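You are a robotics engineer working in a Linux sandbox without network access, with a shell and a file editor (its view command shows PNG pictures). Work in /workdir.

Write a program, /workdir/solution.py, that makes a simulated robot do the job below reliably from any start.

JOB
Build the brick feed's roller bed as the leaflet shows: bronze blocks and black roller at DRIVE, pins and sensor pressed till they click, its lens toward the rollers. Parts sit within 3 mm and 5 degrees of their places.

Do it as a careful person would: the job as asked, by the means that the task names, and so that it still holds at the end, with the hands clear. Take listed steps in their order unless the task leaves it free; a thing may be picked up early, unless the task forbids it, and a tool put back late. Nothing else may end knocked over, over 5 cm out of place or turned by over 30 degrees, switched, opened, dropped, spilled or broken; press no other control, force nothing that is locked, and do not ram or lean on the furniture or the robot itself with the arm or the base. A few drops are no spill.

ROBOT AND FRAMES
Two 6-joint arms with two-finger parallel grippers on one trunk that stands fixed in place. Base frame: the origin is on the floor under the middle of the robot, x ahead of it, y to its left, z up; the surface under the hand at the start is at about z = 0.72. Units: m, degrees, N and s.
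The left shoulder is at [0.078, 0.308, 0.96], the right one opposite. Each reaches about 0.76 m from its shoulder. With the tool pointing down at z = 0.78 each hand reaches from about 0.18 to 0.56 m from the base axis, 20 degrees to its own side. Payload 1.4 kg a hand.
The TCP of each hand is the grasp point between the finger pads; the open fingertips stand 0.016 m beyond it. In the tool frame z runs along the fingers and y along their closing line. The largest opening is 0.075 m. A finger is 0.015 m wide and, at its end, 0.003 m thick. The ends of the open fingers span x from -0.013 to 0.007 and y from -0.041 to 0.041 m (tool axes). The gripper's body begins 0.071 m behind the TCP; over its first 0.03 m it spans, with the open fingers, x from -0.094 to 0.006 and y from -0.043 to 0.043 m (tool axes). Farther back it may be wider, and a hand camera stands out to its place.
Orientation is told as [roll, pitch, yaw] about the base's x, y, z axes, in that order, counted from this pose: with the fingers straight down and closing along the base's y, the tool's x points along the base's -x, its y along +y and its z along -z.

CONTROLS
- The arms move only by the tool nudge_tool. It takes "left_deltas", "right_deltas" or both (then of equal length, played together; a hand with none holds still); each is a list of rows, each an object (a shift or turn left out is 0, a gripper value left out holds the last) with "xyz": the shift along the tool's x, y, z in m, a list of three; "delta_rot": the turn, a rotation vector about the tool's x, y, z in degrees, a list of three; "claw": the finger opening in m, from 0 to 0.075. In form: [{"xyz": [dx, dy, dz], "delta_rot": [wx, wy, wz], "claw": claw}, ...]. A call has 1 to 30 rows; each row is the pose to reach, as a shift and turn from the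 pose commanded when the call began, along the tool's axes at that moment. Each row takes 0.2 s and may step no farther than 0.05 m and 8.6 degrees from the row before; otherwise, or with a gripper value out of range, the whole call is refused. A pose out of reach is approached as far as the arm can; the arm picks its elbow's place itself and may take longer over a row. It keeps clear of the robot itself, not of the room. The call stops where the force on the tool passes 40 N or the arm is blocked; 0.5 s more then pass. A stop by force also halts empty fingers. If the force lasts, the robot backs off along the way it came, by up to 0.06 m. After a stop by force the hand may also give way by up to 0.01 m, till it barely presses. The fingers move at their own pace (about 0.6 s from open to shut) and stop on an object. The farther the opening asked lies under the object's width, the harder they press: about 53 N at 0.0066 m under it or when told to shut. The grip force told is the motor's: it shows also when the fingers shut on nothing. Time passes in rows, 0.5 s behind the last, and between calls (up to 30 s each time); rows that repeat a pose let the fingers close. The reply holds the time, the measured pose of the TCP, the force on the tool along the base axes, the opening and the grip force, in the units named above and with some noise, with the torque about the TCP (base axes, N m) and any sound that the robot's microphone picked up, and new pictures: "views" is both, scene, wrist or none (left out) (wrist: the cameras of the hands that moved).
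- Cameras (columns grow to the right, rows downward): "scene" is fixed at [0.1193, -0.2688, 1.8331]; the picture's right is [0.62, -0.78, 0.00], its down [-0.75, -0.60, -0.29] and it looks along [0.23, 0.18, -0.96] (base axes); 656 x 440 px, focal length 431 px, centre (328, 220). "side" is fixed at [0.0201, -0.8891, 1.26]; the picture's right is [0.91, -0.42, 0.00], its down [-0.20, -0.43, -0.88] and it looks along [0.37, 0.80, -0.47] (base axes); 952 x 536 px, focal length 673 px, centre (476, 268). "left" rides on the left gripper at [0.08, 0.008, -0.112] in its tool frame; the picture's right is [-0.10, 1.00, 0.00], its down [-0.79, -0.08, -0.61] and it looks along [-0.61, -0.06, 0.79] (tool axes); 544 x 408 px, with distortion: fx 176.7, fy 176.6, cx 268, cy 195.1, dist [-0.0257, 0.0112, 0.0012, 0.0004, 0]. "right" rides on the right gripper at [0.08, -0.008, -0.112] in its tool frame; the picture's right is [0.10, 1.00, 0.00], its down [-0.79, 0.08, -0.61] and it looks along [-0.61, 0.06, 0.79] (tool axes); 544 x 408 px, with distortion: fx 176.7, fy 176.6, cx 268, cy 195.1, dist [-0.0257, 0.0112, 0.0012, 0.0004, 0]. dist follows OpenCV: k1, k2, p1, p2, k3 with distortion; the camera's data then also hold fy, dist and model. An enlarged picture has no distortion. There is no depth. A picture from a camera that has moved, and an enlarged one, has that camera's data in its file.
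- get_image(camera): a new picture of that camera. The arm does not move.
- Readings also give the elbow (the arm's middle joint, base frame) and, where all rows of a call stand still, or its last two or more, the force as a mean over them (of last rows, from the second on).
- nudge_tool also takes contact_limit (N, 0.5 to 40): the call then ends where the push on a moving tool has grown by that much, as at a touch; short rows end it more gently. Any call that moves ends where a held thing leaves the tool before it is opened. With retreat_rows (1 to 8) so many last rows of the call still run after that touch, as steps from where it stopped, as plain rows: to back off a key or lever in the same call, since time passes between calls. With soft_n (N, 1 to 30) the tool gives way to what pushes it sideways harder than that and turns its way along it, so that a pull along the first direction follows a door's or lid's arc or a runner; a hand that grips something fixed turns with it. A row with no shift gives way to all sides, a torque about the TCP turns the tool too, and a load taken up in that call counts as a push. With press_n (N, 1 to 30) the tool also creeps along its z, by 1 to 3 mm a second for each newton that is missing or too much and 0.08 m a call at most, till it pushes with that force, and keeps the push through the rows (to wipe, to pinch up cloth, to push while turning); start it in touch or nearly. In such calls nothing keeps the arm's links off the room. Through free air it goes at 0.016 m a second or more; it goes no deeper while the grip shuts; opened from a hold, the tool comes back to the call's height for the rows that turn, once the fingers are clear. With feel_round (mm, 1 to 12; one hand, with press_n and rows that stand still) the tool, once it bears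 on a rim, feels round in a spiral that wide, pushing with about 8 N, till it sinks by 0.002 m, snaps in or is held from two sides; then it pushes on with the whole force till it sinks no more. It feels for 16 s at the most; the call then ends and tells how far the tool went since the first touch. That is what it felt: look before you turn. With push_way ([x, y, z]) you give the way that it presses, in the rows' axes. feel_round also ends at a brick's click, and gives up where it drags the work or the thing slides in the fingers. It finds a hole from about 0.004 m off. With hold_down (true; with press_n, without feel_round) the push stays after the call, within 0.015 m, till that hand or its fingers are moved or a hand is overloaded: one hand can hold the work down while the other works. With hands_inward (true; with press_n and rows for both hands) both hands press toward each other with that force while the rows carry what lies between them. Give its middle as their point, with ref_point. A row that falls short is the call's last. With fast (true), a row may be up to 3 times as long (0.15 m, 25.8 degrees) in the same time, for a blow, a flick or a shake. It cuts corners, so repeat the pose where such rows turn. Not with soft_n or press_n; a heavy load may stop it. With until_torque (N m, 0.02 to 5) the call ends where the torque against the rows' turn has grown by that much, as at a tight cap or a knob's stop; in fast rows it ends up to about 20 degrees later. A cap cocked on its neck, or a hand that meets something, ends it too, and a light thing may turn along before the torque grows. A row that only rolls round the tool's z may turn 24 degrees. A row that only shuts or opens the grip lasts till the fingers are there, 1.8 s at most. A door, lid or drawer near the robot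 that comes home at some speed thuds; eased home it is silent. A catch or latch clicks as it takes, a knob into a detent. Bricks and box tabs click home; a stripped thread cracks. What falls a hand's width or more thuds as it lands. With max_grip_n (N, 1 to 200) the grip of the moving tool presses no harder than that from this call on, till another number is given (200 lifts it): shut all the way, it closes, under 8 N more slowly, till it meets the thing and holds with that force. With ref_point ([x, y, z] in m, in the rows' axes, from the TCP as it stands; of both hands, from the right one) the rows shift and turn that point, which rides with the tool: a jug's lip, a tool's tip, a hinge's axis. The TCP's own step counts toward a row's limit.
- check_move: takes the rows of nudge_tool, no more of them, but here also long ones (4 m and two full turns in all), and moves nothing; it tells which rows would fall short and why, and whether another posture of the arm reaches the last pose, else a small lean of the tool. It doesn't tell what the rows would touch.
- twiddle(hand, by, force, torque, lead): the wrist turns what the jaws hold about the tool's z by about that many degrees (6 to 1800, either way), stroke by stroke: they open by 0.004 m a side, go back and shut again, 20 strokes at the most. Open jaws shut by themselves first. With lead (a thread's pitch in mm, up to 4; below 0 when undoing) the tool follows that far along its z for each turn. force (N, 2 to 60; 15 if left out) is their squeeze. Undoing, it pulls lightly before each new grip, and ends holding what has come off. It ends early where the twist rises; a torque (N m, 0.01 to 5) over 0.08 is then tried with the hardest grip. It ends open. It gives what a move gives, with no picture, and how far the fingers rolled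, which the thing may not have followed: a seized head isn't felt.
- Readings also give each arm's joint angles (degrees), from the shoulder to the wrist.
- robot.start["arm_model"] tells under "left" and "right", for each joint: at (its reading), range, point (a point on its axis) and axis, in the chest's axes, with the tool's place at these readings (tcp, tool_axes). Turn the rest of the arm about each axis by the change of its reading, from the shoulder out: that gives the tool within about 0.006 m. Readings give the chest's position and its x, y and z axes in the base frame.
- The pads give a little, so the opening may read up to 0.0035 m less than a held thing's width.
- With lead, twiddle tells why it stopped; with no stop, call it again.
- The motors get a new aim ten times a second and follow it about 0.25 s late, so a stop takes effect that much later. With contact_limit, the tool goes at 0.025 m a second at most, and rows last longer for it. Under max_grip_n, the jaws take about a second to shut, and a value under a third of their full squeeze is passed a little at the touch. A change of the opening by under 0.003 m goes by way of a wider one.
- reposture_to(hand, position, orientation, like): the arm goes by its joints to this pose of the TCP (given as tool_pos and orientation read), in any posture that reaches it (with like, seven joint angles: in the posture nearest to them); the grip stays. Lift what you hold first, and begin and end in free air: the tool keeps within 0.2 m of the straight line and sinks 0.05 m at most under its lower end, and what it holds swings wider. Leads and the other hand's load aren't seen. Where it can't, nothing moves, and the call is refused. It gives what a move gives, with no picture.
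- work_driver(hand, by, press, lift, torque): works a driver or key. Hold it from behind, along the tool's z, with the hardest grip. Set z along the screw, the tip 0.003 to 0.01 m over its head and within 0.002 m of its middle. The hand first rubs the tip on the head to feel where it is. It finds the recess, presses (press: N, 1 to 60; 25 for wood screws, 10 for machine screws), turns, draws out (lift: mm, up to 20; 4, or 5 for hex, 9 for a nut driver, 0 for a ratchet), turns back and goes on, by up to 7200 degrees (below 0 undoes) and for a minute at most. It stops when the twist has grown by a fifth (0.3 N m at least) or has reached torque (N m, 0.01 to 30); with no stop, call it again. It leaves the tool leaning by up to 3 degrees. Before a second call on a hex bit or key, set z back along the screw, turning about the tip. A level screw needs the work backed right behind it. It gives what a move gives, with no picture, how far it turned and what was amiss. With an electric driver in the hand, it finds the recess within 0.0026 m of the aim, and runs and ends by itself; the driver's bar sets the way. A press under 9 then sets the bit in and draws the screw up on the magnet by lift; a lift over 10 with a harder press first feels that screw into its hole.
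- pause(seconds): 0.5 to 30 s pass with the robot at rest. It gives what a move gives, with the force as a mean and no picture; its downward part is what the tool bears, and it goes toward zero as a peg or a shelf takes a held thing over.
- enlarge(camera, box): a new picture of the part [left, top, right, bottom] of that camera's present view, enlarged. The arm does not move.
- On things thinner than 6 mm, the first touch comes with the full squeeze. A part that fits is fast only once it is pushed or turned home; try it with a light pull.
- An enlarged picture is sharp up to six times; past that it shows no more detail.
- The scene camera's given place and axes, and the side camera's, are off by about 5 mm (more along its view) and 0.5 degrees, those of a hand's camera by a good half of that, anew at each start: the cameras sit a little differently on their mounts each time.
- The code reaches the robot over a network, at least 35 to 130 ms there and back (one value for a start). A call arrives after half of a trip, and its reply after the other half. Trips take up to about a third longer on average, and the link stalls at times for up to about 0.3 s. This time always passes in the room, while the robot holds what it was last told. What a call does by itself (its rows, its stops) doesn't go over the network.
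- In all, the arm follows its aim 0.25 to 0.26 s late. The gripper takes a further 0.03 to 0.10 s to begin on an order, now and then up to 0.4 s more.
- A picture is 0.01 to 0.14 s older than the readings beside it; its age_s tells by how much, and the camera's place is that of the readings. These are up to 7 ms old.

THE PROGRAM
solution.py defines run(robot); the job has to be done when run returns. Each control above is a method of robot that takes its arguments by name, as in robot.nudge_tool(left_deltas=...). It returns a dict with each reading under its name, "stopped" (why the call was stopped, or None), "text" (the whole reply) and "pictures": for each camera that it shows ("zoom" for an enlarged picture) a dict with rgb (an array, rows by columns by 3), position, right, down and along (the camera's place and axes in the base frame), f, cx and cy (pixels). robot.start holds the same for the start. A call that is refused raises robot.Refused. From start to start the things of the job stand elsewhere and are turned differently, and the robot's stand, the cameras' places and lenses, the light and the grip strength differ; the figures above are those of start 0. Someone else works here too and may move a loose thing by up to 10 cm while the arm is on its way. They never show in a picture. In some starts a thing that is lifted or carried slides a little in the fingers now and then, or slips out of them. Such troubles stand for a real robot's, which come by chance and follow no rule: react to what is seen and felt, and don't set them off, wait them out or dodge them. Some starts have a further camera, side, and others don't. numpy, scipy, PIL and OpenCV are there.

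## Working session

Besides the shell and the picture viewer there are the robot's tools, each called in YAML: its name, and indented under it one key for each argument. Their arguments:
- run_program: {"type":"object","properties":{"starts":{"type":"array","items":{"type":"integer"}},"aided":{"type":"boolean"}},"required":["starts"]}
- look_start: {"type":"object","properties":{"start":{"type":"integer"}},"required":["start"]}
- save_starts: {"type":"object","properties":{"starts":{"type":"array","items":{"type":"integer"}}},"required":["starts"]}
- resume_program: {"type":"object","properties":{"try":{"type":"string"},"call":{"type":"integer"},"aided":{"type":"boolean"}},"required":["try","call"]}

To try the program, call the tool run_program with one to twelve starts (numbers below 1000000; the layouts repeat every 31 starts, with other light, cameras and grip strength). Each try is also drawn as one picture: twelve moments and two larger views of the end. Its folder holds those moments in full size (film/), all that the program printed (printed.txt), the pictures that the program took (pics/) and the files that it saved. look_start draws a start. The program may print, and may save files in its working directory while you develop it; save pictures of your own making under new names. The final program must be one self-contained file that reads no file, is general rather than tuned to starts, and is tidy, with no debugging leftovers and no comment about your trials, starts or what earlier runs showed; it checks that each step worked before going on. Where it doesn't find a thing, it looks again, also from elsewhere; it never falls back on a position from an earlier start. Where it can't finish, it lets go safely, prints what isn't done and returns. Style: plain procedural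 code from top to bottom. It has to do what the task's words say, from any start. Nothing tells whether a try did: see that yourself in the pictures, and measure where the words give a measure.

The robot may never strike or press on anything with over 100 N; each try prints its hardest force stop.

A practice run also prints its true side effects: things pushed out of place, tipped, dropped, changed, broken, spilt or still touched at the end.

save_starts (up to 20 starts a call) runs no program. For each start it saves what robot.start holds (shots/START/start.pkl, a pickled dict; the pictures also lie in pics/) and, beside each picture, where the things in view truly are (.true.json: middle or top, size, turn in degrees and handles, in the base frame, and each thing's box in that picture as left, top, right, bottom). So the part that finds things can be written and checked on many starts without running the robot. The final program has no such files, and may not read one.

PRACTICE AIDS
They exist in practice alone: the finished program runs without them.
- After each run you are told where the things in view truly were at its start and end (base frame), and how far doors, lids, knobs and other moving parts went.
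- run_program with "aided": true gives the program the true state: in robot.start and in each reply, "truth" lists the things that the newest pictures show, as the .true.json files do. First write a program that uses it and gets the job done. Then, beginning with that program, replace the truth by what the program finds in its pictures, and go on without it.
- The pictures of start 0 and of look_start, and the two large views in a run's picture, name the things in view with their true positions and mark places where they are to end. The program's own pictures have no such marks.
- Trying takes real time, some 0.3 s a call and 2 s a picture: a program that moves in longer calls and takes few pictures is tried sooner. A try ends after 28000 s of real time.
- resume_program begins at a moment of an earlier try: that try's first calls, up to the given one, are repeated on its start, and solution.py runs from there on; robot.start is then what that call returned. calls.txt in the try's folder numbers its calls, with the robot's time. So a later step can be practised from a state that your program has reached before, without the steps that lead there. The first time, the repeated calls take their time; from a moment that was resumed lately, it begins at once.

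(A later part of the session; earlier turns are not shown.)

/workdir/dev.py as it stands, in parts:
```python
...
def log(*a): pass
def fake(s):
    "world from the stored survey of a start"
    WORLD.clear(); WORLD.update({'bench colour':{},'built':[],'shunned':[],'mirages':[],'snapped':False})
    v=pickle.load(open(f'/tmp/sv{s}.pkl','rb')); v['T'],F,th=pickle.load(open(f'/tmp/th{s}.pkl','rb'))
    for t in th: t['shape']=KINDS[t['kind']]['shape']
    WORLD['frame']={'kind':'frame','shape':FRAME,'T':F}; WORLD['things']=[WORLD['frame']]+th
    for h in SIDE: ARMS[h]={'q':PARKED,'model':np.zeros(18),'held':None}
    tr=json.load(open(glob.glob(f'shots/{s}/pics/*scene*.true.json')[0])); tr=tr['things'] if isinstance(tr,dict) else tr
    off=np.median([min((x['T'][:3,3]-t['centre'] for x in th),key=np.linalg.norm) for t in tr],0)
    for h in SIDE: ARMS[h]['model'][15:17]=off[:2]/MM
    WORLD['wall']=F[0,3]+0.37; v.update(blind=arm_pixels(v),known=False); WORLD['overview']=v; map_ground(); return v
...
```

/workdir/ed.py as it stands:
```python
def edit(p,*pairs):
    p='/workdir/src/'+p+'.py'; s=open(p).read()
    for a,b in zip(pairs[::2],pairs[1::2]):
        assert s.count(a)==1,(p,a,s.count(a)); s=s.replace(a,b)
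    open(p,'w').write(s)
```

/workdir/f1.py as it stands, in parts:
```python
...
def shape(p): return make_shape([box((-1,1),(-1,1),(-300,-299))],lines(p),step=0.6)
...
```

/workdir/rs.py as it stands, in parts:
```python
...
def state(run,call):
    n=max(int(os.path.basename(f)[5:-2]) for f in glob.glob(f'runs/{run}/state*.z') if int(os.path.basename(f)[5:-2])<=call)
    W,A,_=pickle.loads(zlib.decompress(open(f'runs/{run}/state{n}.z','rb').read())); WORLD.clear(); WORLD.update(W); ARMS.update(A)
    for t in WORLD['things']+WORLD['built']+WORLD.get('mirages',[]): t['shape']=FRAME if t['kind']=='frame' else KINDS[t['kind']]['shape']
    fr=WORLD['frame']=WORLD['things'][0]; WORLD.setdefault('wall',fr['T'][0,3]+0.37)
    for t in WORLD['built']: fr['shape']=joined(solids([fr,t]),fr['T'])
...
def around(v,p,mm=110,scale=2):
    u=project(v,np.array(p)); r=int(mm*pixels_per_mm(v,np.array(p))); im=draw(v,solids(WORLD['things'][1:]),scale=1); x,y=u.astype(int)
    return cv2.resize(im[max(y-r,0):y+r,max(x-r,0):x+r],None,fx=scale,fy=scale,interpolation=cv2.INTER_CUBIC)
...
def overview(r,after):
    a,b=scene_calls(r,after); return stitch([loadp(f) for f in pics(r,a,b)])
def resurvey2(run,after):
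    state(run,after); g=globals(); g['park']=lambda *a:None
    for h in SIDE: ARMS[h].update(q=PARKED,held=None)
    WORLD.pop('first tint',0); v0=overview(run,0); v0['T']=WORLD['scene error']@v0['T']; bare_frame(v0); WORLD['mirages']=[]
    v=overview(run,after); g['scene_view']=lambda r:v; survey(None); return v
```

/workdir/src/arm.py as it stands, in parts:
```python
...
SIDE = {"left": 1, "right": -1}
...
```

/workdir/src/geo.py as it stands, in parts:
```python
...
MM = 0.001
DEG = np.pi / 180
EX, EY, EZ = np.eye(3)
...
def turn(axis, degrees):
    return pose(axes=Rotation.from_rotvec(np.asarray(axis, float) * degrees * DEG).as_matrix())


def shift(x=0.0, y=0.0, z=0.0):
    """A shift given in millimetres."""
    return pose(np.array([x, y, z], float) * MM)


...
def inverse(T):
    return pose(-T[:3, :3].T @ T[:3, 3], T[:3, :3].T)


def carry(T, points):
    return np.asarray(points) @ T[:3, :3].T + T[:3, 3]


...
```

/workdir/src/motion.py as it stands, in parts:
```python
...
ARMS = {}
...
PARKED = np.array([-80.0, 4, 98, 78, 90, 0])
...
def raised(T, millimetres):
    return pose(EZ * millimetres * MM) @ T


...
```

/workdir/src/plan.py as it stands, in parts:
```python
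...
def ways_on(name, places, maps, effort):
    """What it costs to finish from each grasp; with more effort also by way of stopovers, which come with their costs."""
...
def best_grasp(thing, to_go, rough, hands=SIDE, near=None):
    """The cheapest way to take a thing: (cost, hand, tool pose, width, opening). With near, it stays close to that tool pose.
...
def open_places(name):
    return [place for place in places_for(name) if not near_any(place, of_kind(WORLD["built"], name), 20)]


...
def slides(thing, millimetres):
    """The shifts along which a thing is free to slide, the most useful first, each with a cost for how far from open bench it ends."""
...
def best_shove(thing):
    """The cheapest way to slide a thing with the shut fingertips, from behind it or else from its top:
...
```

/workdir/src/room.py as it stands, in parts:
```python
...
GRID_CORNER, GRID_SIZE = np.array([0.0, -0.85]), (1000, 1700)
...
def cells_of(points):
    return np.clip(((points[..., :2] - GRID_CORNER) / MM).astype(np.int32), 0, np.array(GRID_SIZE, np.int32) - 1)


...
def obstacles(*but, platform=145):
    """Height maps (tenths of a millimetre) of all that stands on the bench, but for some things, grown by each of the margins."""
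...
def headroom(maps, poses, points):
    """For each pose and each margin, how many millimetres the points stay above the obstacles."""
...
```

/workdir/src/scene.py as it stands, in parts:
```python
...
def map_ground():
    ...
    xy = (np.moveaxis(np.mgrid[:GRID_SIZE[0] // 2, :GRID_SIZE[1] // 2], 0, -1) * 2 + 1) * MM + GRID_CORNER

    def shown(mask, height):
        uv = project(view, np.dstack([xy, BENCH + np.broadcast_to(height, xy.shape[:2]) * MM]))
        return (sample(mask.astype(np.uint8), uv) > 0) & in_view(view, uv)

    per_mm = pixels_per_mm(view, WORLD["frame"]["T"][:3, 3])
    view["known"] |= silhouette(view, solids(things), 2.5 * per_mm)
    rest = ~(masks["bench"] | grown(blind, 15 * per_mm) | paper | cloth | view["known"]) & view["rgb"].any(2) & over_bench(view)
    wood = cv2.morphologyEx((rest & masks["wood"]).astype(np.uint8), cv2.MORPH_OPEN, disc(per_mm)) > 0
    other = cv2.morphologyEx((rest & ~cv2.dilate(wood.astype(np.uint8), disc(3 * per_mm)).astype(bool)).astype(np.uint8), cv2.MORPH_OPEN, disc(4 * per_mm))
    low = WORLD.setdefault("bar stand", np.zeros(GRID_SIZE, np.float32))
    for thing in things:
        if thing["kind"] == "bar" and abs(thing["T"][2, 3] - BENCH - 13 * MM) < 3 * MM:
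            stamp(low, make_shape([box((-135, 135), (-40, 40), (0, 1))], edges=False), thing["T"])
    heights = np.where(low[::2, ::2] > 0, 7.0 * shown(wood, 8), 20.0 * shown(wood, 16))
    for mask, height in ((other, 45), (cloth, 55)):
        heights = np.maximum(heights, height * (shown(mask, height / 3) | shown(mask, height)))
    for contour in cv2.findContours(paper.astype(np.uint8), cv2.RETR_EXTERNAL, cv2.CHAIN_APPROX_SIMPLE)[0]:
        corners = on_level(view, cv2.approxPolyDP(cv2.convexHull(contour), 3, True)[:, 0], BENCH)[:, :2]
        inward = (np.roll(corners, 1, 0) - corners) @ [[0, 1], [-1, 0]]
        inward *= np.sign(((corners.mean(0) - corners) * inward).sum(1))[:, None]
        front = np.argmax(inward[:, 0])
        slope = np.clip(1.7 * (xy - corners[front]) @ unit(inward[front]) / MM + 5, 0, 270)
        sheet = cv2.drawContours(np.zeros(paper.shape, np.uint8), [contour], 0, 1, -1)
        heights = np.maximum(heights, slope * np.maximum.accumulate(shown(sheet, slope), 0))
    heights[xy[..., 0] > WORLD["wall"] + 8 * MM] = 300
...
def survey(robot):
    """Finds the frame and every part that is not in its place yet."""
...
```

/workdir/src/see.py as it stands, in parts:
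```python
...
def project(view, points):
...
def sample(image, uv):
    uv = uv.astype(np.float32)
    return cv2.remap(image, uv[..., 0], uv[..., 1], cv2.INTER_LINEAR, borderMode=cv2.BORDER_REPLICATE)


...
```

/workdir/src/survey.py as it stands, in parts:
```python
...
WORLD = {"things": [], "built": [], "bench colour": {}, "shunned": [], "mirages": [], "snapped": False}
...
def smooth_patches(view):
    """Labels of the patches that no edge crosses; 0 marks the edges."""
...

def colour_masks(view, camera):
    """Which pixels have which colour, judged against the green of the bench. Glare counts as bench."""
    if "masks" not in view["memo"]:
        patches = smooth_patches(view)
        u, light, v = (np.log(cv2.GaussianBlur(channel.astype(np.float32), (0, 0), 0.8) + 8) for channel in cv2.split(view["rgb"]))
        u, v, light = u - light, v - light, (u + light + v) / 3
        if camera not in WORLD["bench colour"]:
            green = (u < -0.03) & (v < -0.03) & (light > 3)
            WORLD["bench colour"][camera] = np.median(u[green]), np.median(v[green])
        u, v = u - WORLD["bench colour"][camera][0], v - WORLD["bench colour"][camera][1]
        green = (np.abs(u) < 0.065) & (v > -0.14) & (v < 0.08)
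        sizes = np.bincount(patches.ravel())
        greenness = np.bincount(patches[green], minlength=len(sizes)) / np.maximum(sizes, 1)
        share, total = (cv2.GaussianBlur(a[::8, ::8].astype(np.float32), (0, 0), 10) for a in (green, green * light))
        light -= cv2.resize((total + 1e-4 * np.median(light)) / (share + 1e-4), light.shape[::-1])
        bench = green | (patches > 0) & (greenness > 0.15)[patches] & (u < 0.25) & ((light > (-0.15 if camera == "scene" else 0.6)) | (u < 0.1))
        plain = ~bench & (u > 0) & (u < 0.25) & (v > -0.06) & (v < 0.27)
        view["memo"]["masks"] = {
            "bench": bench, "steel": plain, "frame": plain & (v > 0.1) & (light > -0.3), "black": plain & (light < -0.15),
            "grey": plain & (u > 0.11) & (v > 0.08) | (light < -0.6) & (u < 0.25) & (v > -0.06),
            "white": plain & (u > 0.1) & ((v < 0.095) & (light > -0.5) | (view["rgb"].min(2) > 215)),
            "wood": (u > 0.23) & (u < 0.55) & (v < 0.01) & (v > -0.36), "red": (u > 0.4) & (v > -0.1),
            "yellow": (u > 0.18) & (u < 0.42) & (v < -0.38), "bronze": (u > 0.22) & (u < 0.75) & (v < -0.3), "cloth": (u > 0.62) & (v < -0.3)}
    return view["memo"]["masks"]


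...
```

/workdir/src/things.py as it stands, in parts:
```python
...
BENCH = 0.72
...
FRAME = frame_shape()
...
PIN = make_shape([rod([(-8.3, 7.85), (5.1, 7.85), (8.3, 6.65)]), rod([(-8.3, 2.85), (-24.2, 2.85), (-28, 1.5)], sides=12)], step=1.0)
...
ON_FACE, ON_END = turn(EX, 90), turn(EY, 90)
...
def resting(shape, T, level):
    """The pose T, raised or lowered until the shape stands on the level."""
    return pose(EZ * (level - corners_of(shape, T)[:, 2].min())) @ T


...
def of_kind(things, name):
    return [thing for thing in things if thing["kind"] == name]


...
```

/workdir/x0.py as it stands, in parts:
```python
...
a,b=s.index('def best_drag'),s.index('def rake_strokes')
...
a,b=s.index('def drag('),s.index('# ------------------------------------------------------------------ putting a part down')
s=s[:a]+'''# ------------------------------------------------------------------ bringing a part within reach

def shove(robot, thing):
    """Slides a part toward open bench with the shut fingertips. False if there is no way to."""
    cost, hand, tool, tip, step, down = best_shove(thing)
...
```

```bash
cd /workdir; for s in 40 50; do echo == $s; awk '/plan pin/{p=1} p{print}' runs/022_start$s/log.txt | grep -E "plan|TAKE|MISHAP|BUILT|SHOVE|RAKE|set down" | head -36 | cut -c1-150; done
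```

```text
== 40
424 plan pin 0 0.34 [305.  140.5 727.9]
427 TAKE left 0.36 lean 29.68 cant -0.00 open 32.40 q [ 10.7  43.8 118.9  30.4  63.7  61.8]
454 BUILT pin
454 plan pin 0 0.36 [289.8  13.6 727.9]
456 TAKE left 0.38 lean 40.68 cant 0.02 open 32.40 q [ 39.6  40.6 112.8  26.5  49.6 -90.3]
493 BUILT pin
493 plan pin 0 2.50 [ 354.  -102.1  727.8]
493 plan pin 1 1.34 [ 354.  -102.1  727.8]
496 TAKE right 1.37 lean 4.59 cant 0.21 open 32.40 q [ 30.4  41.  107.9  29.3  91.2  38.6]
508 set down [-0.6 -1.3  2.3 -0.1  0.1  0. ]
511 plan pin 0 0.34 [310.   58.1 727.8]
515 TAKE left 0.37 lean 28.81 cant 0.09 open 32.40 q [ 24.8  38.8 129.5   5.7  61.7 101.9]
547 BUILT pin
547 plan pin 0 inf [419.6   3.6 727.8]
547 plan pin 1 inf [419.6   3.6 727.8]
547 plan pin 2 inf [419.6   3.6 727.8]
547 SHOVE left 8.28 lean 10.03 step [ 0. 35.  0.] down 2 q [ 41.4  61.4  62.1  55.5  80.1 -46.3]
581 plan pin 0 inf [412.8  13.4 727.8]
581 plan pin 1 inf [412.8  13.4 727.8]
581 plan pin 2 inf [412.8  13.4 727.8]
581 MISHAP a pin can't be reached
601 plan pin 0 inf [480.6 -46.7 738.9]
601 plan pin 1 inf [480.6 -46.7 738.9]
601 plan pin 2 inf [480.6 -46.7 738.9]
601 MISHAP a pin can't be reached
621 plan pin 0 inf [297.2 403.3 730.2]
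621 plan pin 1 inf [297.2 403.3 730.2]
621 plan pin 2 inf [297.2 403.3 730.2]
621 MISHAP a pin can't be reached
648 plan pin 0 inf [768.9  17.5 738.4]
648 plan pin 1 inf [768.9  17.5 738.4]
648 plan pin 2 inf [768.9  17.5 738.4]
648 MISHAP a pin can't be reached
682 plan pin 0 inf [ 822.5 -130.9  728.5]
682 plan pin 1 inf [ 822.5 -130.9  728.5]
682 plan pin 2 inf [ 822.5 -130.9  728.5]
== 50
455 plan pin 0 0.35 [325.2  59.1 727.8]
457 TAKE left 0.30 lean 25.82 cant -0.17 open 32.40 q [ 58.2  61.8  75.8  59.9 108.9 -35.4]
487 BUILT pin
487 plan pin 0 0.42 [ 385.4 -138.9  727.7]
491 TAKE right 0.46 lean 29.80 cant 0.00 open 32.40 q [ 26.4  29.5 136.2 -14.   92.3   7.2]
517 BUILT pin
517 plan pin 0 inf [416.6  81.1 727.8]
517 plan pin 1 5.48 [416.6  81.1 727.8]
517 plan pin 2 5.48 [416.6  81.1 727.8]
520 TAKE right 5.91 lean 8.99 cant -0.60 open 18.00 q [ 49.4  77.5  32.9  63.3  85.  -37.2]
535 set down [-0.5  0.3  3.   0.3  0.1 -0. ]
538 plan pin 0 0.34 [ 319.8 -139.7  727.8]
541 TAKE right 0.41 lean 32.38 cant -0.05 open 32.40 q [  3.8  37.7 139.1   2.8  57.7  97.7]
583 BUILT pin
583 plan pin 0 inf [414.1 -11.8 727.8]
583 plan pin 1 inf [414.1 -11.8 727.8]
583 plan pin 2 inf [414.1 -11.8 727.8]
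583 MISHAP a pin can't be reached
600 plan pin 0 inf [301.1 406.3 730.7]
600 plan pin 1 inf [301.1 406.3 730.7]
600 plan pin 2 inf [301.1 406.3 730.7]
600 MISHAP a pin can't be reached
612 plan pin 0 inf [193.  403.5 730.1]
612 plan pin 1 inf [193.  403.5 730.1]
612 plan pin 2 inf [193.  403.5 730.1]
612 MISHAP a pin can't be reached
624 plan pin 0 inf [ 821.3 -627.7  739.6]
624 plan pin 1 inf [ 821.3 -627.7  739.6]
624 plan pin 2 inf [ 821.3 -627.7  739.6]
624 MISHAP a pin can't be reached
643 plan pin 0 inf [703.4 -34.1 730.2]
643 plan pin 1 inf [703.4 -34.1 730.2]
643 plan pin 2 inf [703.4 -34.1 730.2]
643 MISHAP a pin can't be reached
660 plan pin 0 inf [260.4 403.8 731.9]
660 plan pin 1 inf [260.4 403.8 731.9]
```

```bash
cd /workdir; export OMP_NUM_THREADS=1; cat > x.py <<'EOF'
exec(open('rs.py').read())
ims=[]
for run,c in (('022_start50',583),('022_start40',547),('022_start40',581)):
    state(run,c); F=WORLD['frame']['T']
    v=overview(run,c if c!=581 else 550); v['T']=WORLD['scene error']@v['T']
    for t in WORLD['things']: print(t['kind'],carry(inverse(F),t['T'][:3,3])*1000,t['T'][:3,2])
    pin=of_kind(WORLD['things'],'pin')[0]
    print([(np.round(s/MM),round(c,1)) for s,c in slides(pin,35)])
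    ims.append(cv2.resize(around(v,carry(F,(-0.11,0.02,0.02)),130,1.5),(520,520)))
    h=obstacles()[...,1]; c=cells_of(carry(F,(-0.11,0.02,0)))
    ims.append(cv2.resize(cv2.applyColorMap(np.clip(h[c[0]-130:c[0]+130,c[1]-130:c[1]+130]/3,0,255).astype(np.uint8),cv2.COLORMAP_TURBO)[::-1,::-1],(520,520),interpolation=cv2.INTER_NEAREST))
cv2.imwrite('x.png',np.vstack([np.hstack(ims[0:6:2]),np.hstack(ims[1:6:2])]))
EOF
python x.py
```

```text
frame [0. 0. 0.] [0. 0. 1.]
holder [-140.2    27.6    12.37] [ 0.01 -0.    1.  ]
pin [-111.83   -7.98    7.8 ] [-0.63 -0.78  0.  ]
sensor [-279.76   36.86   20.66] [-0.02 -0.    1.  ]
[]
frame [0. 0. 0.] [0. 0. 1.]
holder [-140.22   27.61   12.52] [ 0.01 -0.    1.  ]
sensor [-104.12  -89.73   20.54] [-0.02  0.    1.  ]
pin [-105.83   12.13    7.79] [-0.54 -0.84  0.  ]
[(array([ 0., 35.,  0.]), np.float64(5.3)), (array([  9., -34.,   0.]), np.float64(5.6)), (array([ 9., 34.,  0.]), np.float64(5.8))]
frame [0. 0. 0.] [0. 0. 1.]
holder [-140.22   27.61   12.53] [ 0.01 -0.    1.  ]
sensor [-104.07  -89.79   20.62] [-0.02  0.    1.  ]
pin [-112.63   21.94    7.8 ] [-0.67 -0.74  0.  ]
[]
```

View /workdir/x.png

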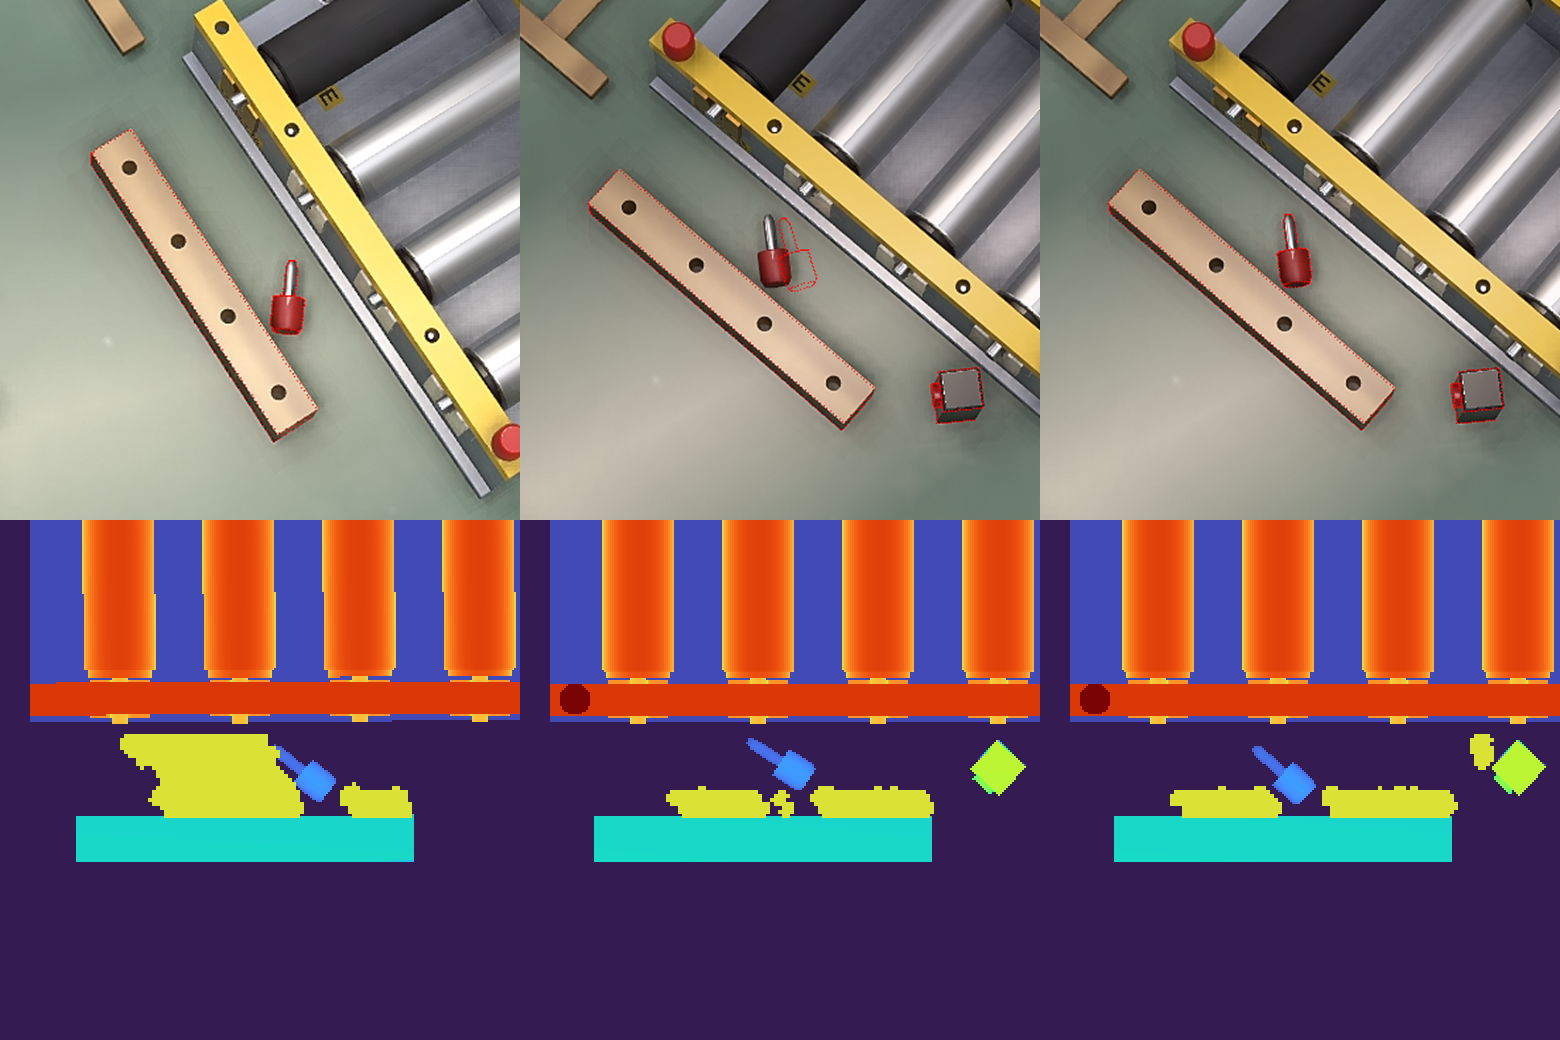

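```bash
cd /workdir; export OMP_NUM_THREADS=1; cat > x.py <<'EOF'
exec(open('rs.py').read())
rows=[]
for run,c in (('022_start50',583),('022_start40',547)):
    state(run,c); F=WORLD['frame']['T']
    v=overview(run,0); v['T']=WORLD['scene error']@v['T']
    m=colour_masks(v,'scene'); P=smooth_patches(v)
    u, light, vv = (np.log(cv2.GaussianBlur(ch.astype(np.float32), (0, 0), 0.8) + 8) for ch in cv2.split(v["rgb"]))
    u, vv = u - light-WORLD["bench colour"]['scene'][0], vv - light-WORLD["bench colour"]['scene'][1]
    x,y=project(v,carry(F,(-0.11,0.02,0.02))).astype(int); r=190; w=np.s_[y-r:y+r,x-r:x+r]
    g=lambda a:np.repeat(np.clip(a[w]*255,0,255).astype(np.uint8)[...,None],3,2)
    col=lambda a:cv2.applyColorMap(np.clip(a[w]*255,0,255).astype(np.uint8),cv2.COLORMAP_TURBO)
    rows.append(np.hstack([v['rgb'][w][:,:,::-1],g(m['bench']*0.6+0.4*(P>0)),col(u/0.25),col(vv/0.4+0.5)]))
cv2.imwrite('x.png',np.vstack(rows))
EOF
python x.py
```

```text
(no output)
```

View /workdir/x.png

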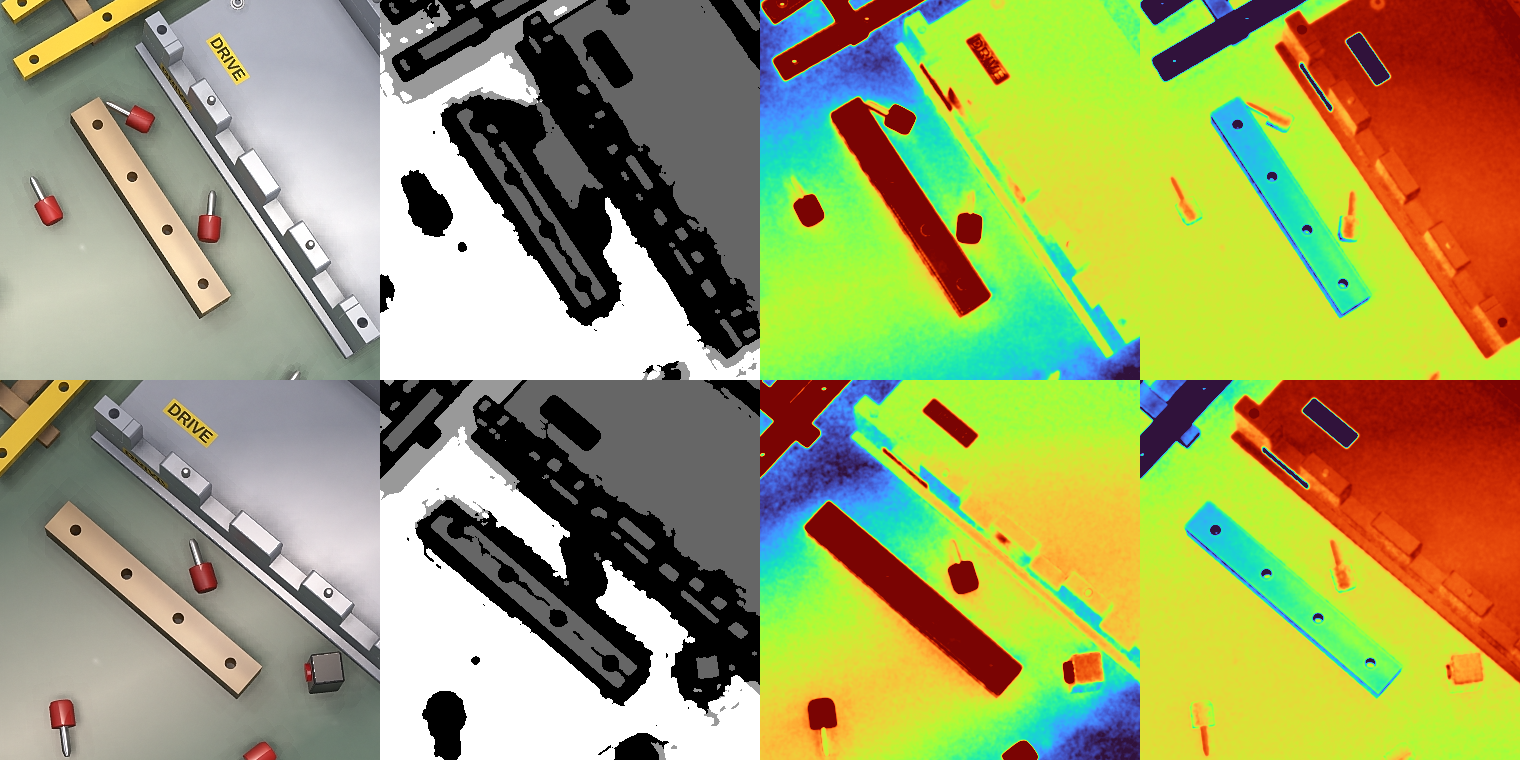

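```bash
cd /workdir; export OMP_NUM_THREADS=1; cat > gm.py <<'EOF'
exec(open('rs.py').read())
ims=[]
for s in sys.argv[1:]:
    run='022_start'+s; state(run,200); g=globals(); g['park']=lambda *a:None
    for h in SIDE: ARMS[h].update(q=PARKED,held=None)
    v=overview(run,0); WORLD.update(built=[],mirages=[]); WORLD['frame']['shape']=FRAME; WORLD.pop('bar stand'); g['scene_view']=lambda r:v; survey(None)
    xy=(np.moveaxis(np.mgrid[100:950,250:1350],0,-1)+0.5)*MM+GRID_CORNER
    top=sample(v['rgb'],project(v,np.dstack([xy,np.full(xy.shape[:2],BENCH+0.01)])))[:,:,::-1].copy()
    G=WORLD['ground'][100:950,250:1350]
    for lv,c in ((45,(255,0,255)),(20,(255,255,0))):
        cv2.drawContours(top,cv2.findContours((G==lv).astype(np.uint8),cv2.RETR_LIST,cv2.CHAIN_APPROX_SIMPLE)[0],-1,c,2)
    ims.append(cv2.resize(top[::-1,::-1],None,fx=0.6,fy=0.6,interpolation=cv2.INTER_AREA))
cv2.imwrite('x.png',np.vstack([np.hstack(ims[i:i+3]) for i in range(0,len(ims),3)]))
EOF
python gm.py 31 33 34 40 47 50
```

```text
(no output)
```

View /workdir/x.png

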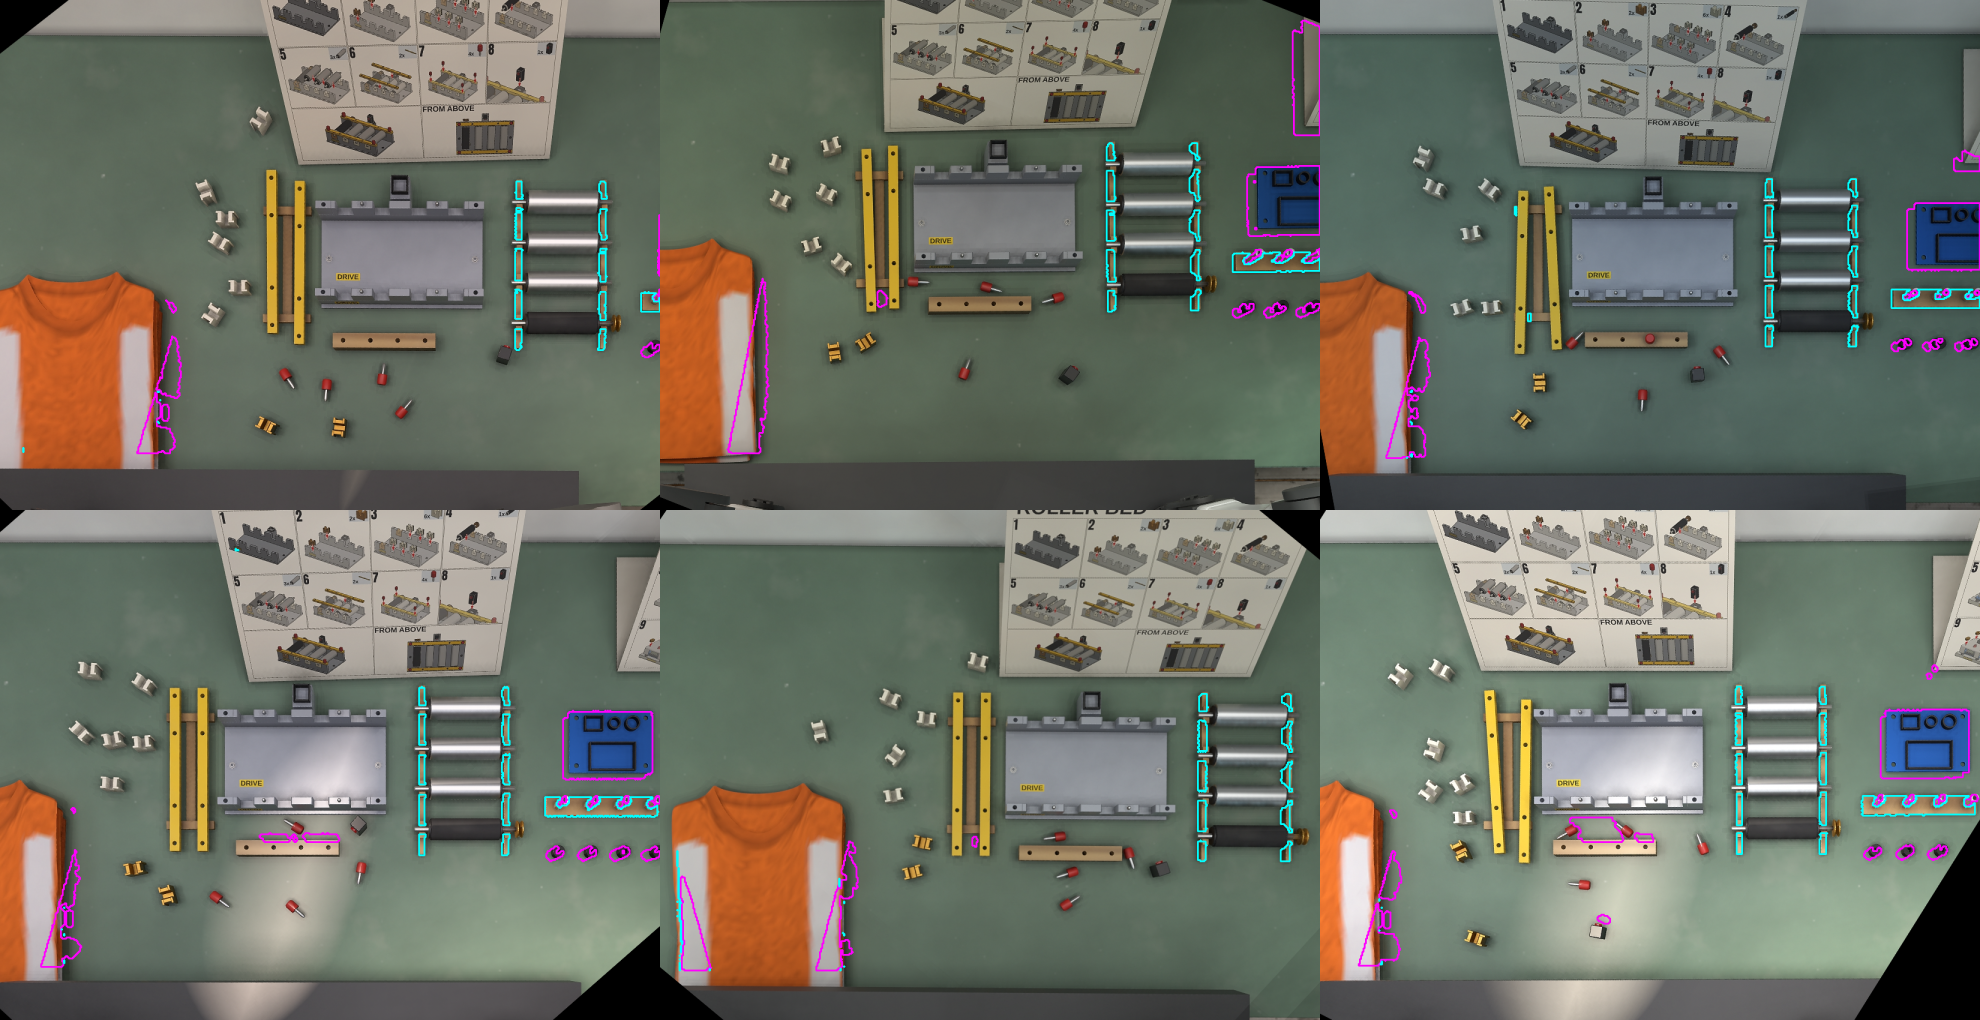

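```bash
cd /workdir; export OMP_NUM_THREADS=1; cat > x.py <<'EOF'
from ed import edit
edit('survey', '''def colour_masks(view, camera):''', '''def local_mean(values, mask, radius):
    """The mean of the masked values round each pixel."""
    share, total = (cv2.GaussianBlur(a[::8, ::8].astype(np.float32), (0, 0), radius / 8) for a in (mask, mask * values))
    return cv2.resize((total + 1e-4 * np.median(values)) / (share + 1e-4), values.shape[::-1])


def colour_masks(view, camera):''', '''        share, total = (cv2.GaussianBlur(a[::8, ::8].astype(np.float32), (0, 0), 10) for a in (green, green * light))
        light -= cv2.resize((total + 1e-4 * np.median(light)) / (share + 1e-4), light.shape[::-1])
''', '''        light -= local_mean(light, green, 80)
''', '''            "bench": bench, "steel": plain,''', '''            "bench": bench, "shade": (np.abs(u - local_mean(u, bench, 30)) < 0.08) & (v > -0.14) & (v < 0.08),
            "steel": plain,''')
edit('scene', '''rest = ~(masks["bench"] | grown''', '''rest = ~(masks["bench"] | masks["shade"] | grown''',
'''    for mask, height in ((other, 45), (cloth, 55)):
        heights = np.maximum(heights, height * (shown(mask, height / 3) | shown(mask, height)))
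''', '''    for mask, height in ((other, 45), (cloth, 55)):
        heights = np.maximum(heights, height * (shown(mask, height / 3) | shown(mask, height)) * (low[::2, ::2] == 0))
''')
EOF
python x.py; python gm.py 31 33 34 40 47 50
```

```text
(no output)
```

View /workdir/x.png

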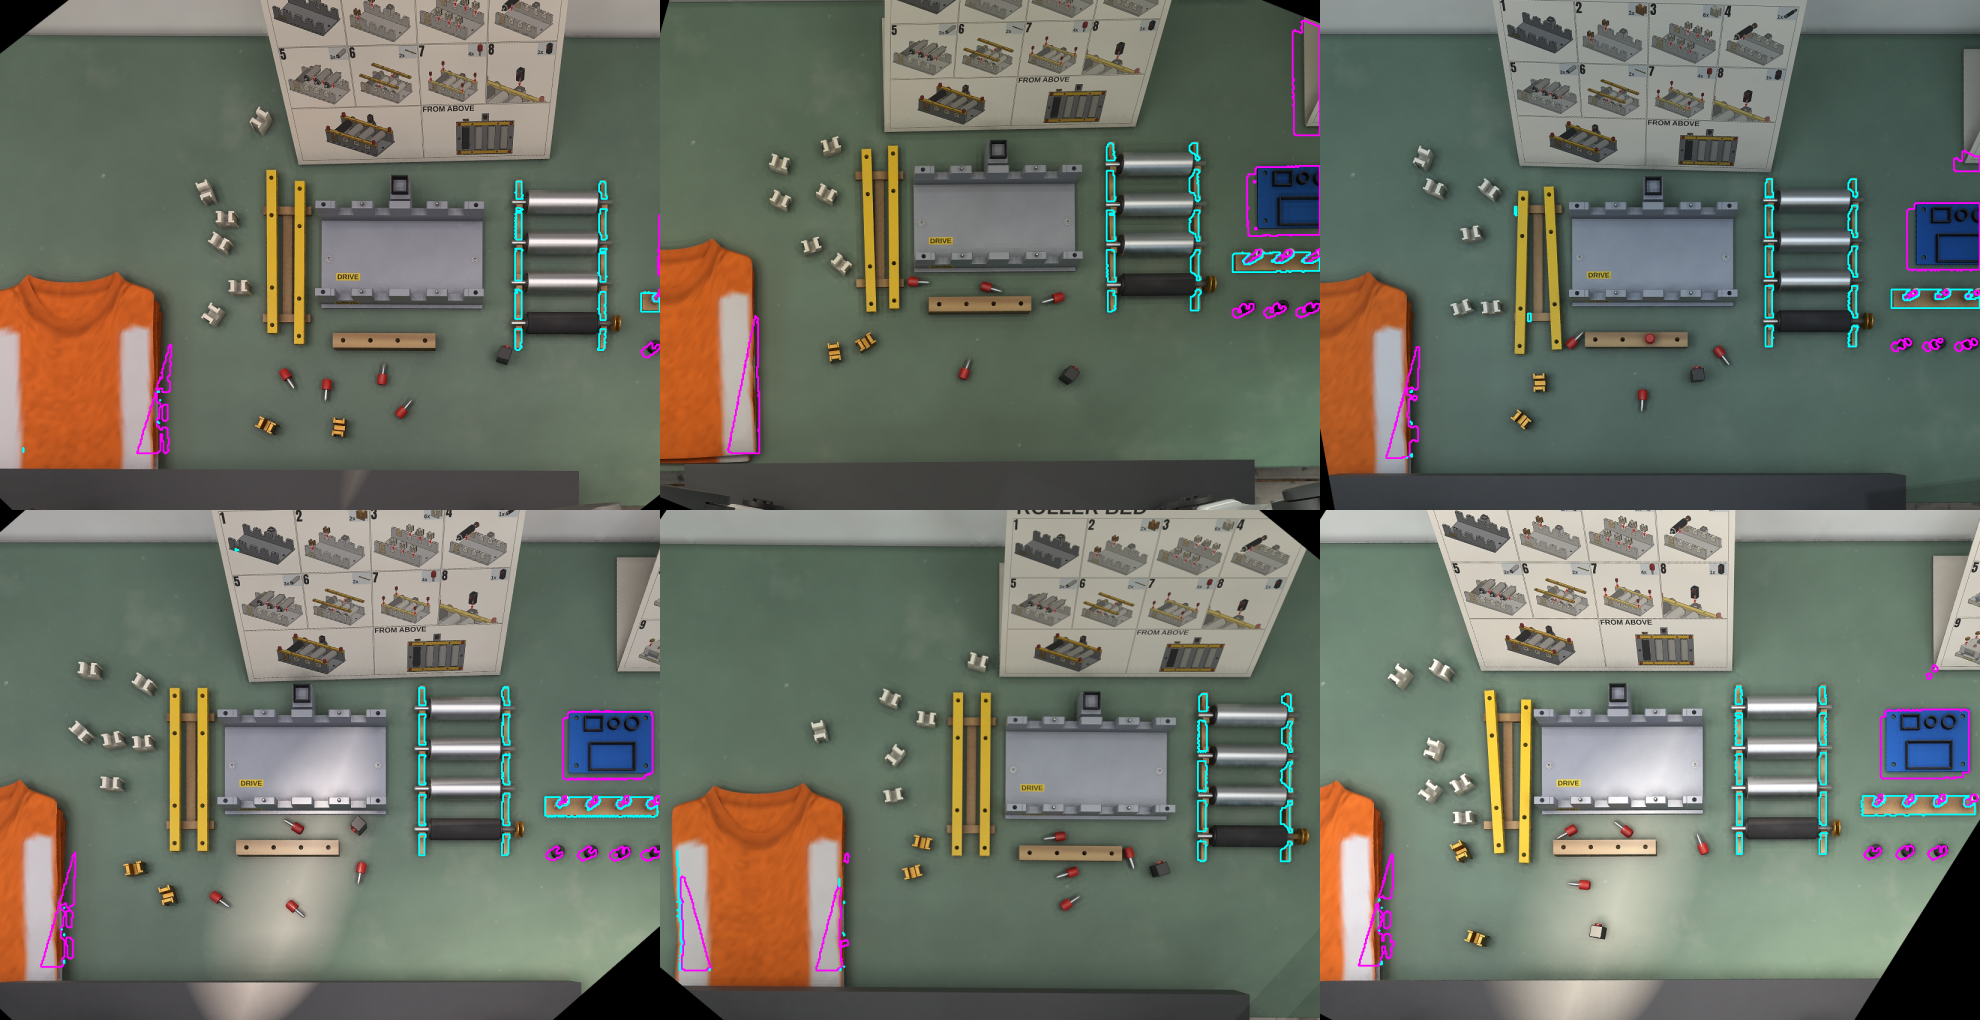

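```bash
cd /workdir; export OMP_NUM_THREADS=1; cat > gp.py <<'EOF'
exec(open('rs.py').read())
run,c,n=sys.argv[1],int(sys.argv[2]),int(sys.argv[3])
resurvey2(run,c); WORLD['shunned']=[]; F=WORLD['frame']['T']; print('frame',F[:2,3])
pin=of_kind(WORLD['things'],'pin')[0]; rng=np.random.default_rng(int(sys.argv[4]))
to_go=ways_on('pin',open_places('pin'),obstacles(pin),2)[0]
for k in range(n):
    while k:
        pin['T']=resting(PIN,F@shift(rng.uniform(-125,-85),rng.uniform(-70,120))@turn(EZ,rng.uniform(0,360))@ON_END,BENCH)
        if headroom(obstacles(pin),raised(pin['T'],1)[None],PIN['points'])[0,1]>0: break
    cost,hand,tool,w,o=best_grasp(pin,to_go,True); L=inverse(F)@pin['T']
    s='%d pin %s yaw %.0f cost %.2f %s w %.0f open %.1f lean %.0f cant %.0f'%(k,np.round(L[:2,3]*1000),np.arctan2(-L[1,2],-L[0,2])/DEG,cost,hand,w,o,np.arccos(-tool[2,2]*.9999)/DEG,np.arcsin(tool[2,1])/DEG)
    if cost>5:
        b=best_shove(pin); s+=' shove %.1f %s down %s'%(b[0],None if b[4] is None else np.round(b[4]*1000),b[5])
    print(s,flush=True)
EOF
(python gp.py 022_start50 583 14 1 > a.txt 2>&1 &  python gp.py 022_start40 547 14 2 > b.txt 2>&1; wait); cat a.txt b.txt
```

```text
Still running in the background as job /tmp/bash_jobs.1000/7be69053ff08 (pid 27004).
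```

```bash
cd /workdir; cat a.txt b.txt; top -bn1 | head -12
```

```text
frame [ 0.53 -0.  ]
0 pin [-112.   -8.] yaw 51 cost 5.29 right w 6 open 18.0 lean 11 cant -10 shove 4.7 [ 0. 43.  0.] down 0
frame [ 0.53 -0.01]
0 pin [-113.   22.] yaw 48 cost 7.09 right w 6 open 15.0 lean 22 cant -20 shove 4.5 [ -0. -43.   0.] down 0
top - 06:57:15 up 13:28,  0 users,  load average: 2.05, 1.87, 1.60
Tasks: 84 total, 3 running, 81 sleep, 0 d-sleep, 0 stopped, 0 zombie
%Cpu(s):100.0 us,  0.0 sy,  0.0 ni,  0.0 id,  0.0 wa,  0.0 hi,  0.0 si,  0.0 st 
MiB Mem :   3984.8 total,   3152.2 free,    753.7 used,    339.8 buff/cache     
MiB Swap:      0.0 total,      0.0 free,      0.0 used.   3231.1 avail Mem 

  PID USER      PR  NI    VIRT    RES    SHR S  %CPU  %MEM     TIME+ COMMAND
27009 agent     20   0  634872 266312  55740 R 103.7   6.5   9:43.03 python3.13
27008 agent     20   0  624208 255664  55880 R  98.8   6.3   9:41.82 python3.13
27028 agent     20   0    8484   5592   3340 R   4.9   0.1   0:00.01 top
    1 root      10 -10   68560  15116  10148 S   0.0   0.4   4:27.96 process_a+
    2 root      20   0       0      0      0 S   0.0   0.0   0:00.02 kthreadd
```

```bash
cd /workdir; export OMP_NUM_THREADS=1; kill -- -$(cat /tmp/bash_jobs.1000/7be69053ff08/pid); sed -i "s/raised(pin\['T'\],1)/raised(pin['T'],2)/" gp.py; (timeout 400 python gp.py 022_start50 583 14 1 > a.txt 2>&1 &  timeout 400 python gp.py 022_start40 547 14 2 > b.txt 2>&1; wait); cat a.txt b.txt
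```

```text
frame [ 0.53 -0.  ]
0 pin [-112.   -8.] yaw 51 cost 5.29 right w 6 open 18.0 lean 11 cant -10 shove 4.7 [ 0. 43.  0.] down 0
1 pin [-105.  111.] yaw -128 cost 3.59 left w 16 open 26.9 lean 21 cant -20
2 pin [-112.   80.] yaw -71 cost 3.16 left w 6 open 18.9 lean 15 cant 0
3 pin [-107.  -45.] yaw -35 cost 2.29 left w 16 open 31.9 lean 30 cant 0
4 pin [-117.  -20.] yaw 90 cost 4.51 right w 6 open 15.0 lean 15 cant 0
5 pin [-104.  -48.] yaw 44 cost 3.46 left w 16 open 28.0 lean 35 cant 0
6 pin [-94.  46.] yaw 150 cost 3.22 left w 16 open 28.9 lean 45 cant 0
7 pin [-101.  -21.] yaw 122 cost 3.69 right w 16 open 22.0 lean 11 cant -10
8 pin [-105.   27.] yaw 91 cost 1.74 left w 16 open 25.9 lean 10 cant 10
9 pin [-119.   86.] yaw 66 cost 3.79 left w 6 open 12.0 lean 11 cant -10
10 pin [-94. -34.] yaw 109 cost 2.44 right w 6 open 15.9 lean 10 cant -10
11 pin [-114.  -69.] yaw 52 cost 0.84 right w 16 open 25.9 lean 30 cant 0
12 pin [-96.  89.] yaw -79 cost 4.41 left w 16 open 22.0 lean 36 cant 10
13 pin [-116.   51.] yaw 110 cost 7.16 right w 6 open 15.0 lean 18 cant 10 shove 4.6 [ -0. -43.   0.] down 0
frame [ 0.53 -0.01]
0 pin [-113.   22.] yaw 48 cost 7.09 right w 6 open 15.0 lean 22 cant -20 shove 4.5 [ -0. -43.   0.] down 0
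1 pin [-115.  -13.] yaw 113 cost 7.65 right w 6 open 18.0 lean 10 cant 0 shove 4.7 [ 0. 43.  0.] down 0
2 pin [-99.  37.] yaw -126 cost 4.29 left w 6 open 19.9 lean 11 cant 10
3 pin [-108.   57.] yaw -28 cost 2.77 right w 16 open 29.9 lean 30 cant 0
4 pin [-100.  114.] yaw 66 cost 2.75 right w 16 open 22.0 lean 31 cant -10
5 pin [-109.  -34.] yaw -55 cost 5.47 right w 36 open 48.0 lean 25 cant 0 shove 5.4 [11. 42.  0.] down 0
6 pin [-105.   99.] yaw 99 cost 2.27 right w 16 open 23.9 lean 11 cant -10
7 pin [-112.  106.] yaw -10 cost 2.54 right w 16 open 28.9 lean 27 cant -10
8 pin [-97. -50.] yaw -142 cost 3.79 left w 6 open 12.0 lean 11 cant 10
9 pin [-117.   98.] yaw 65 cost 2.44 left w 6 open 15.9 lean 10 cant -10
10 pin [-104.   43.] yaw 130 cost 5.80 left w 16 open 22.0 lean 40 cant 0 shove 4.8 [ -0. -43.   0.] down 0
11 pin [-107.  100.] yaw 41 cost 3.20 right w 16 open 29.9 lean 30 cant 0
12 pin [-111.   29.] yaw -102 cost 4.49 left w 6 open 15.0 lean 5 cant 0
13 pin [-121.  -63.] yaw 73 cost 3.40 left w 36 open 48.9 lean 35 cant -0
```

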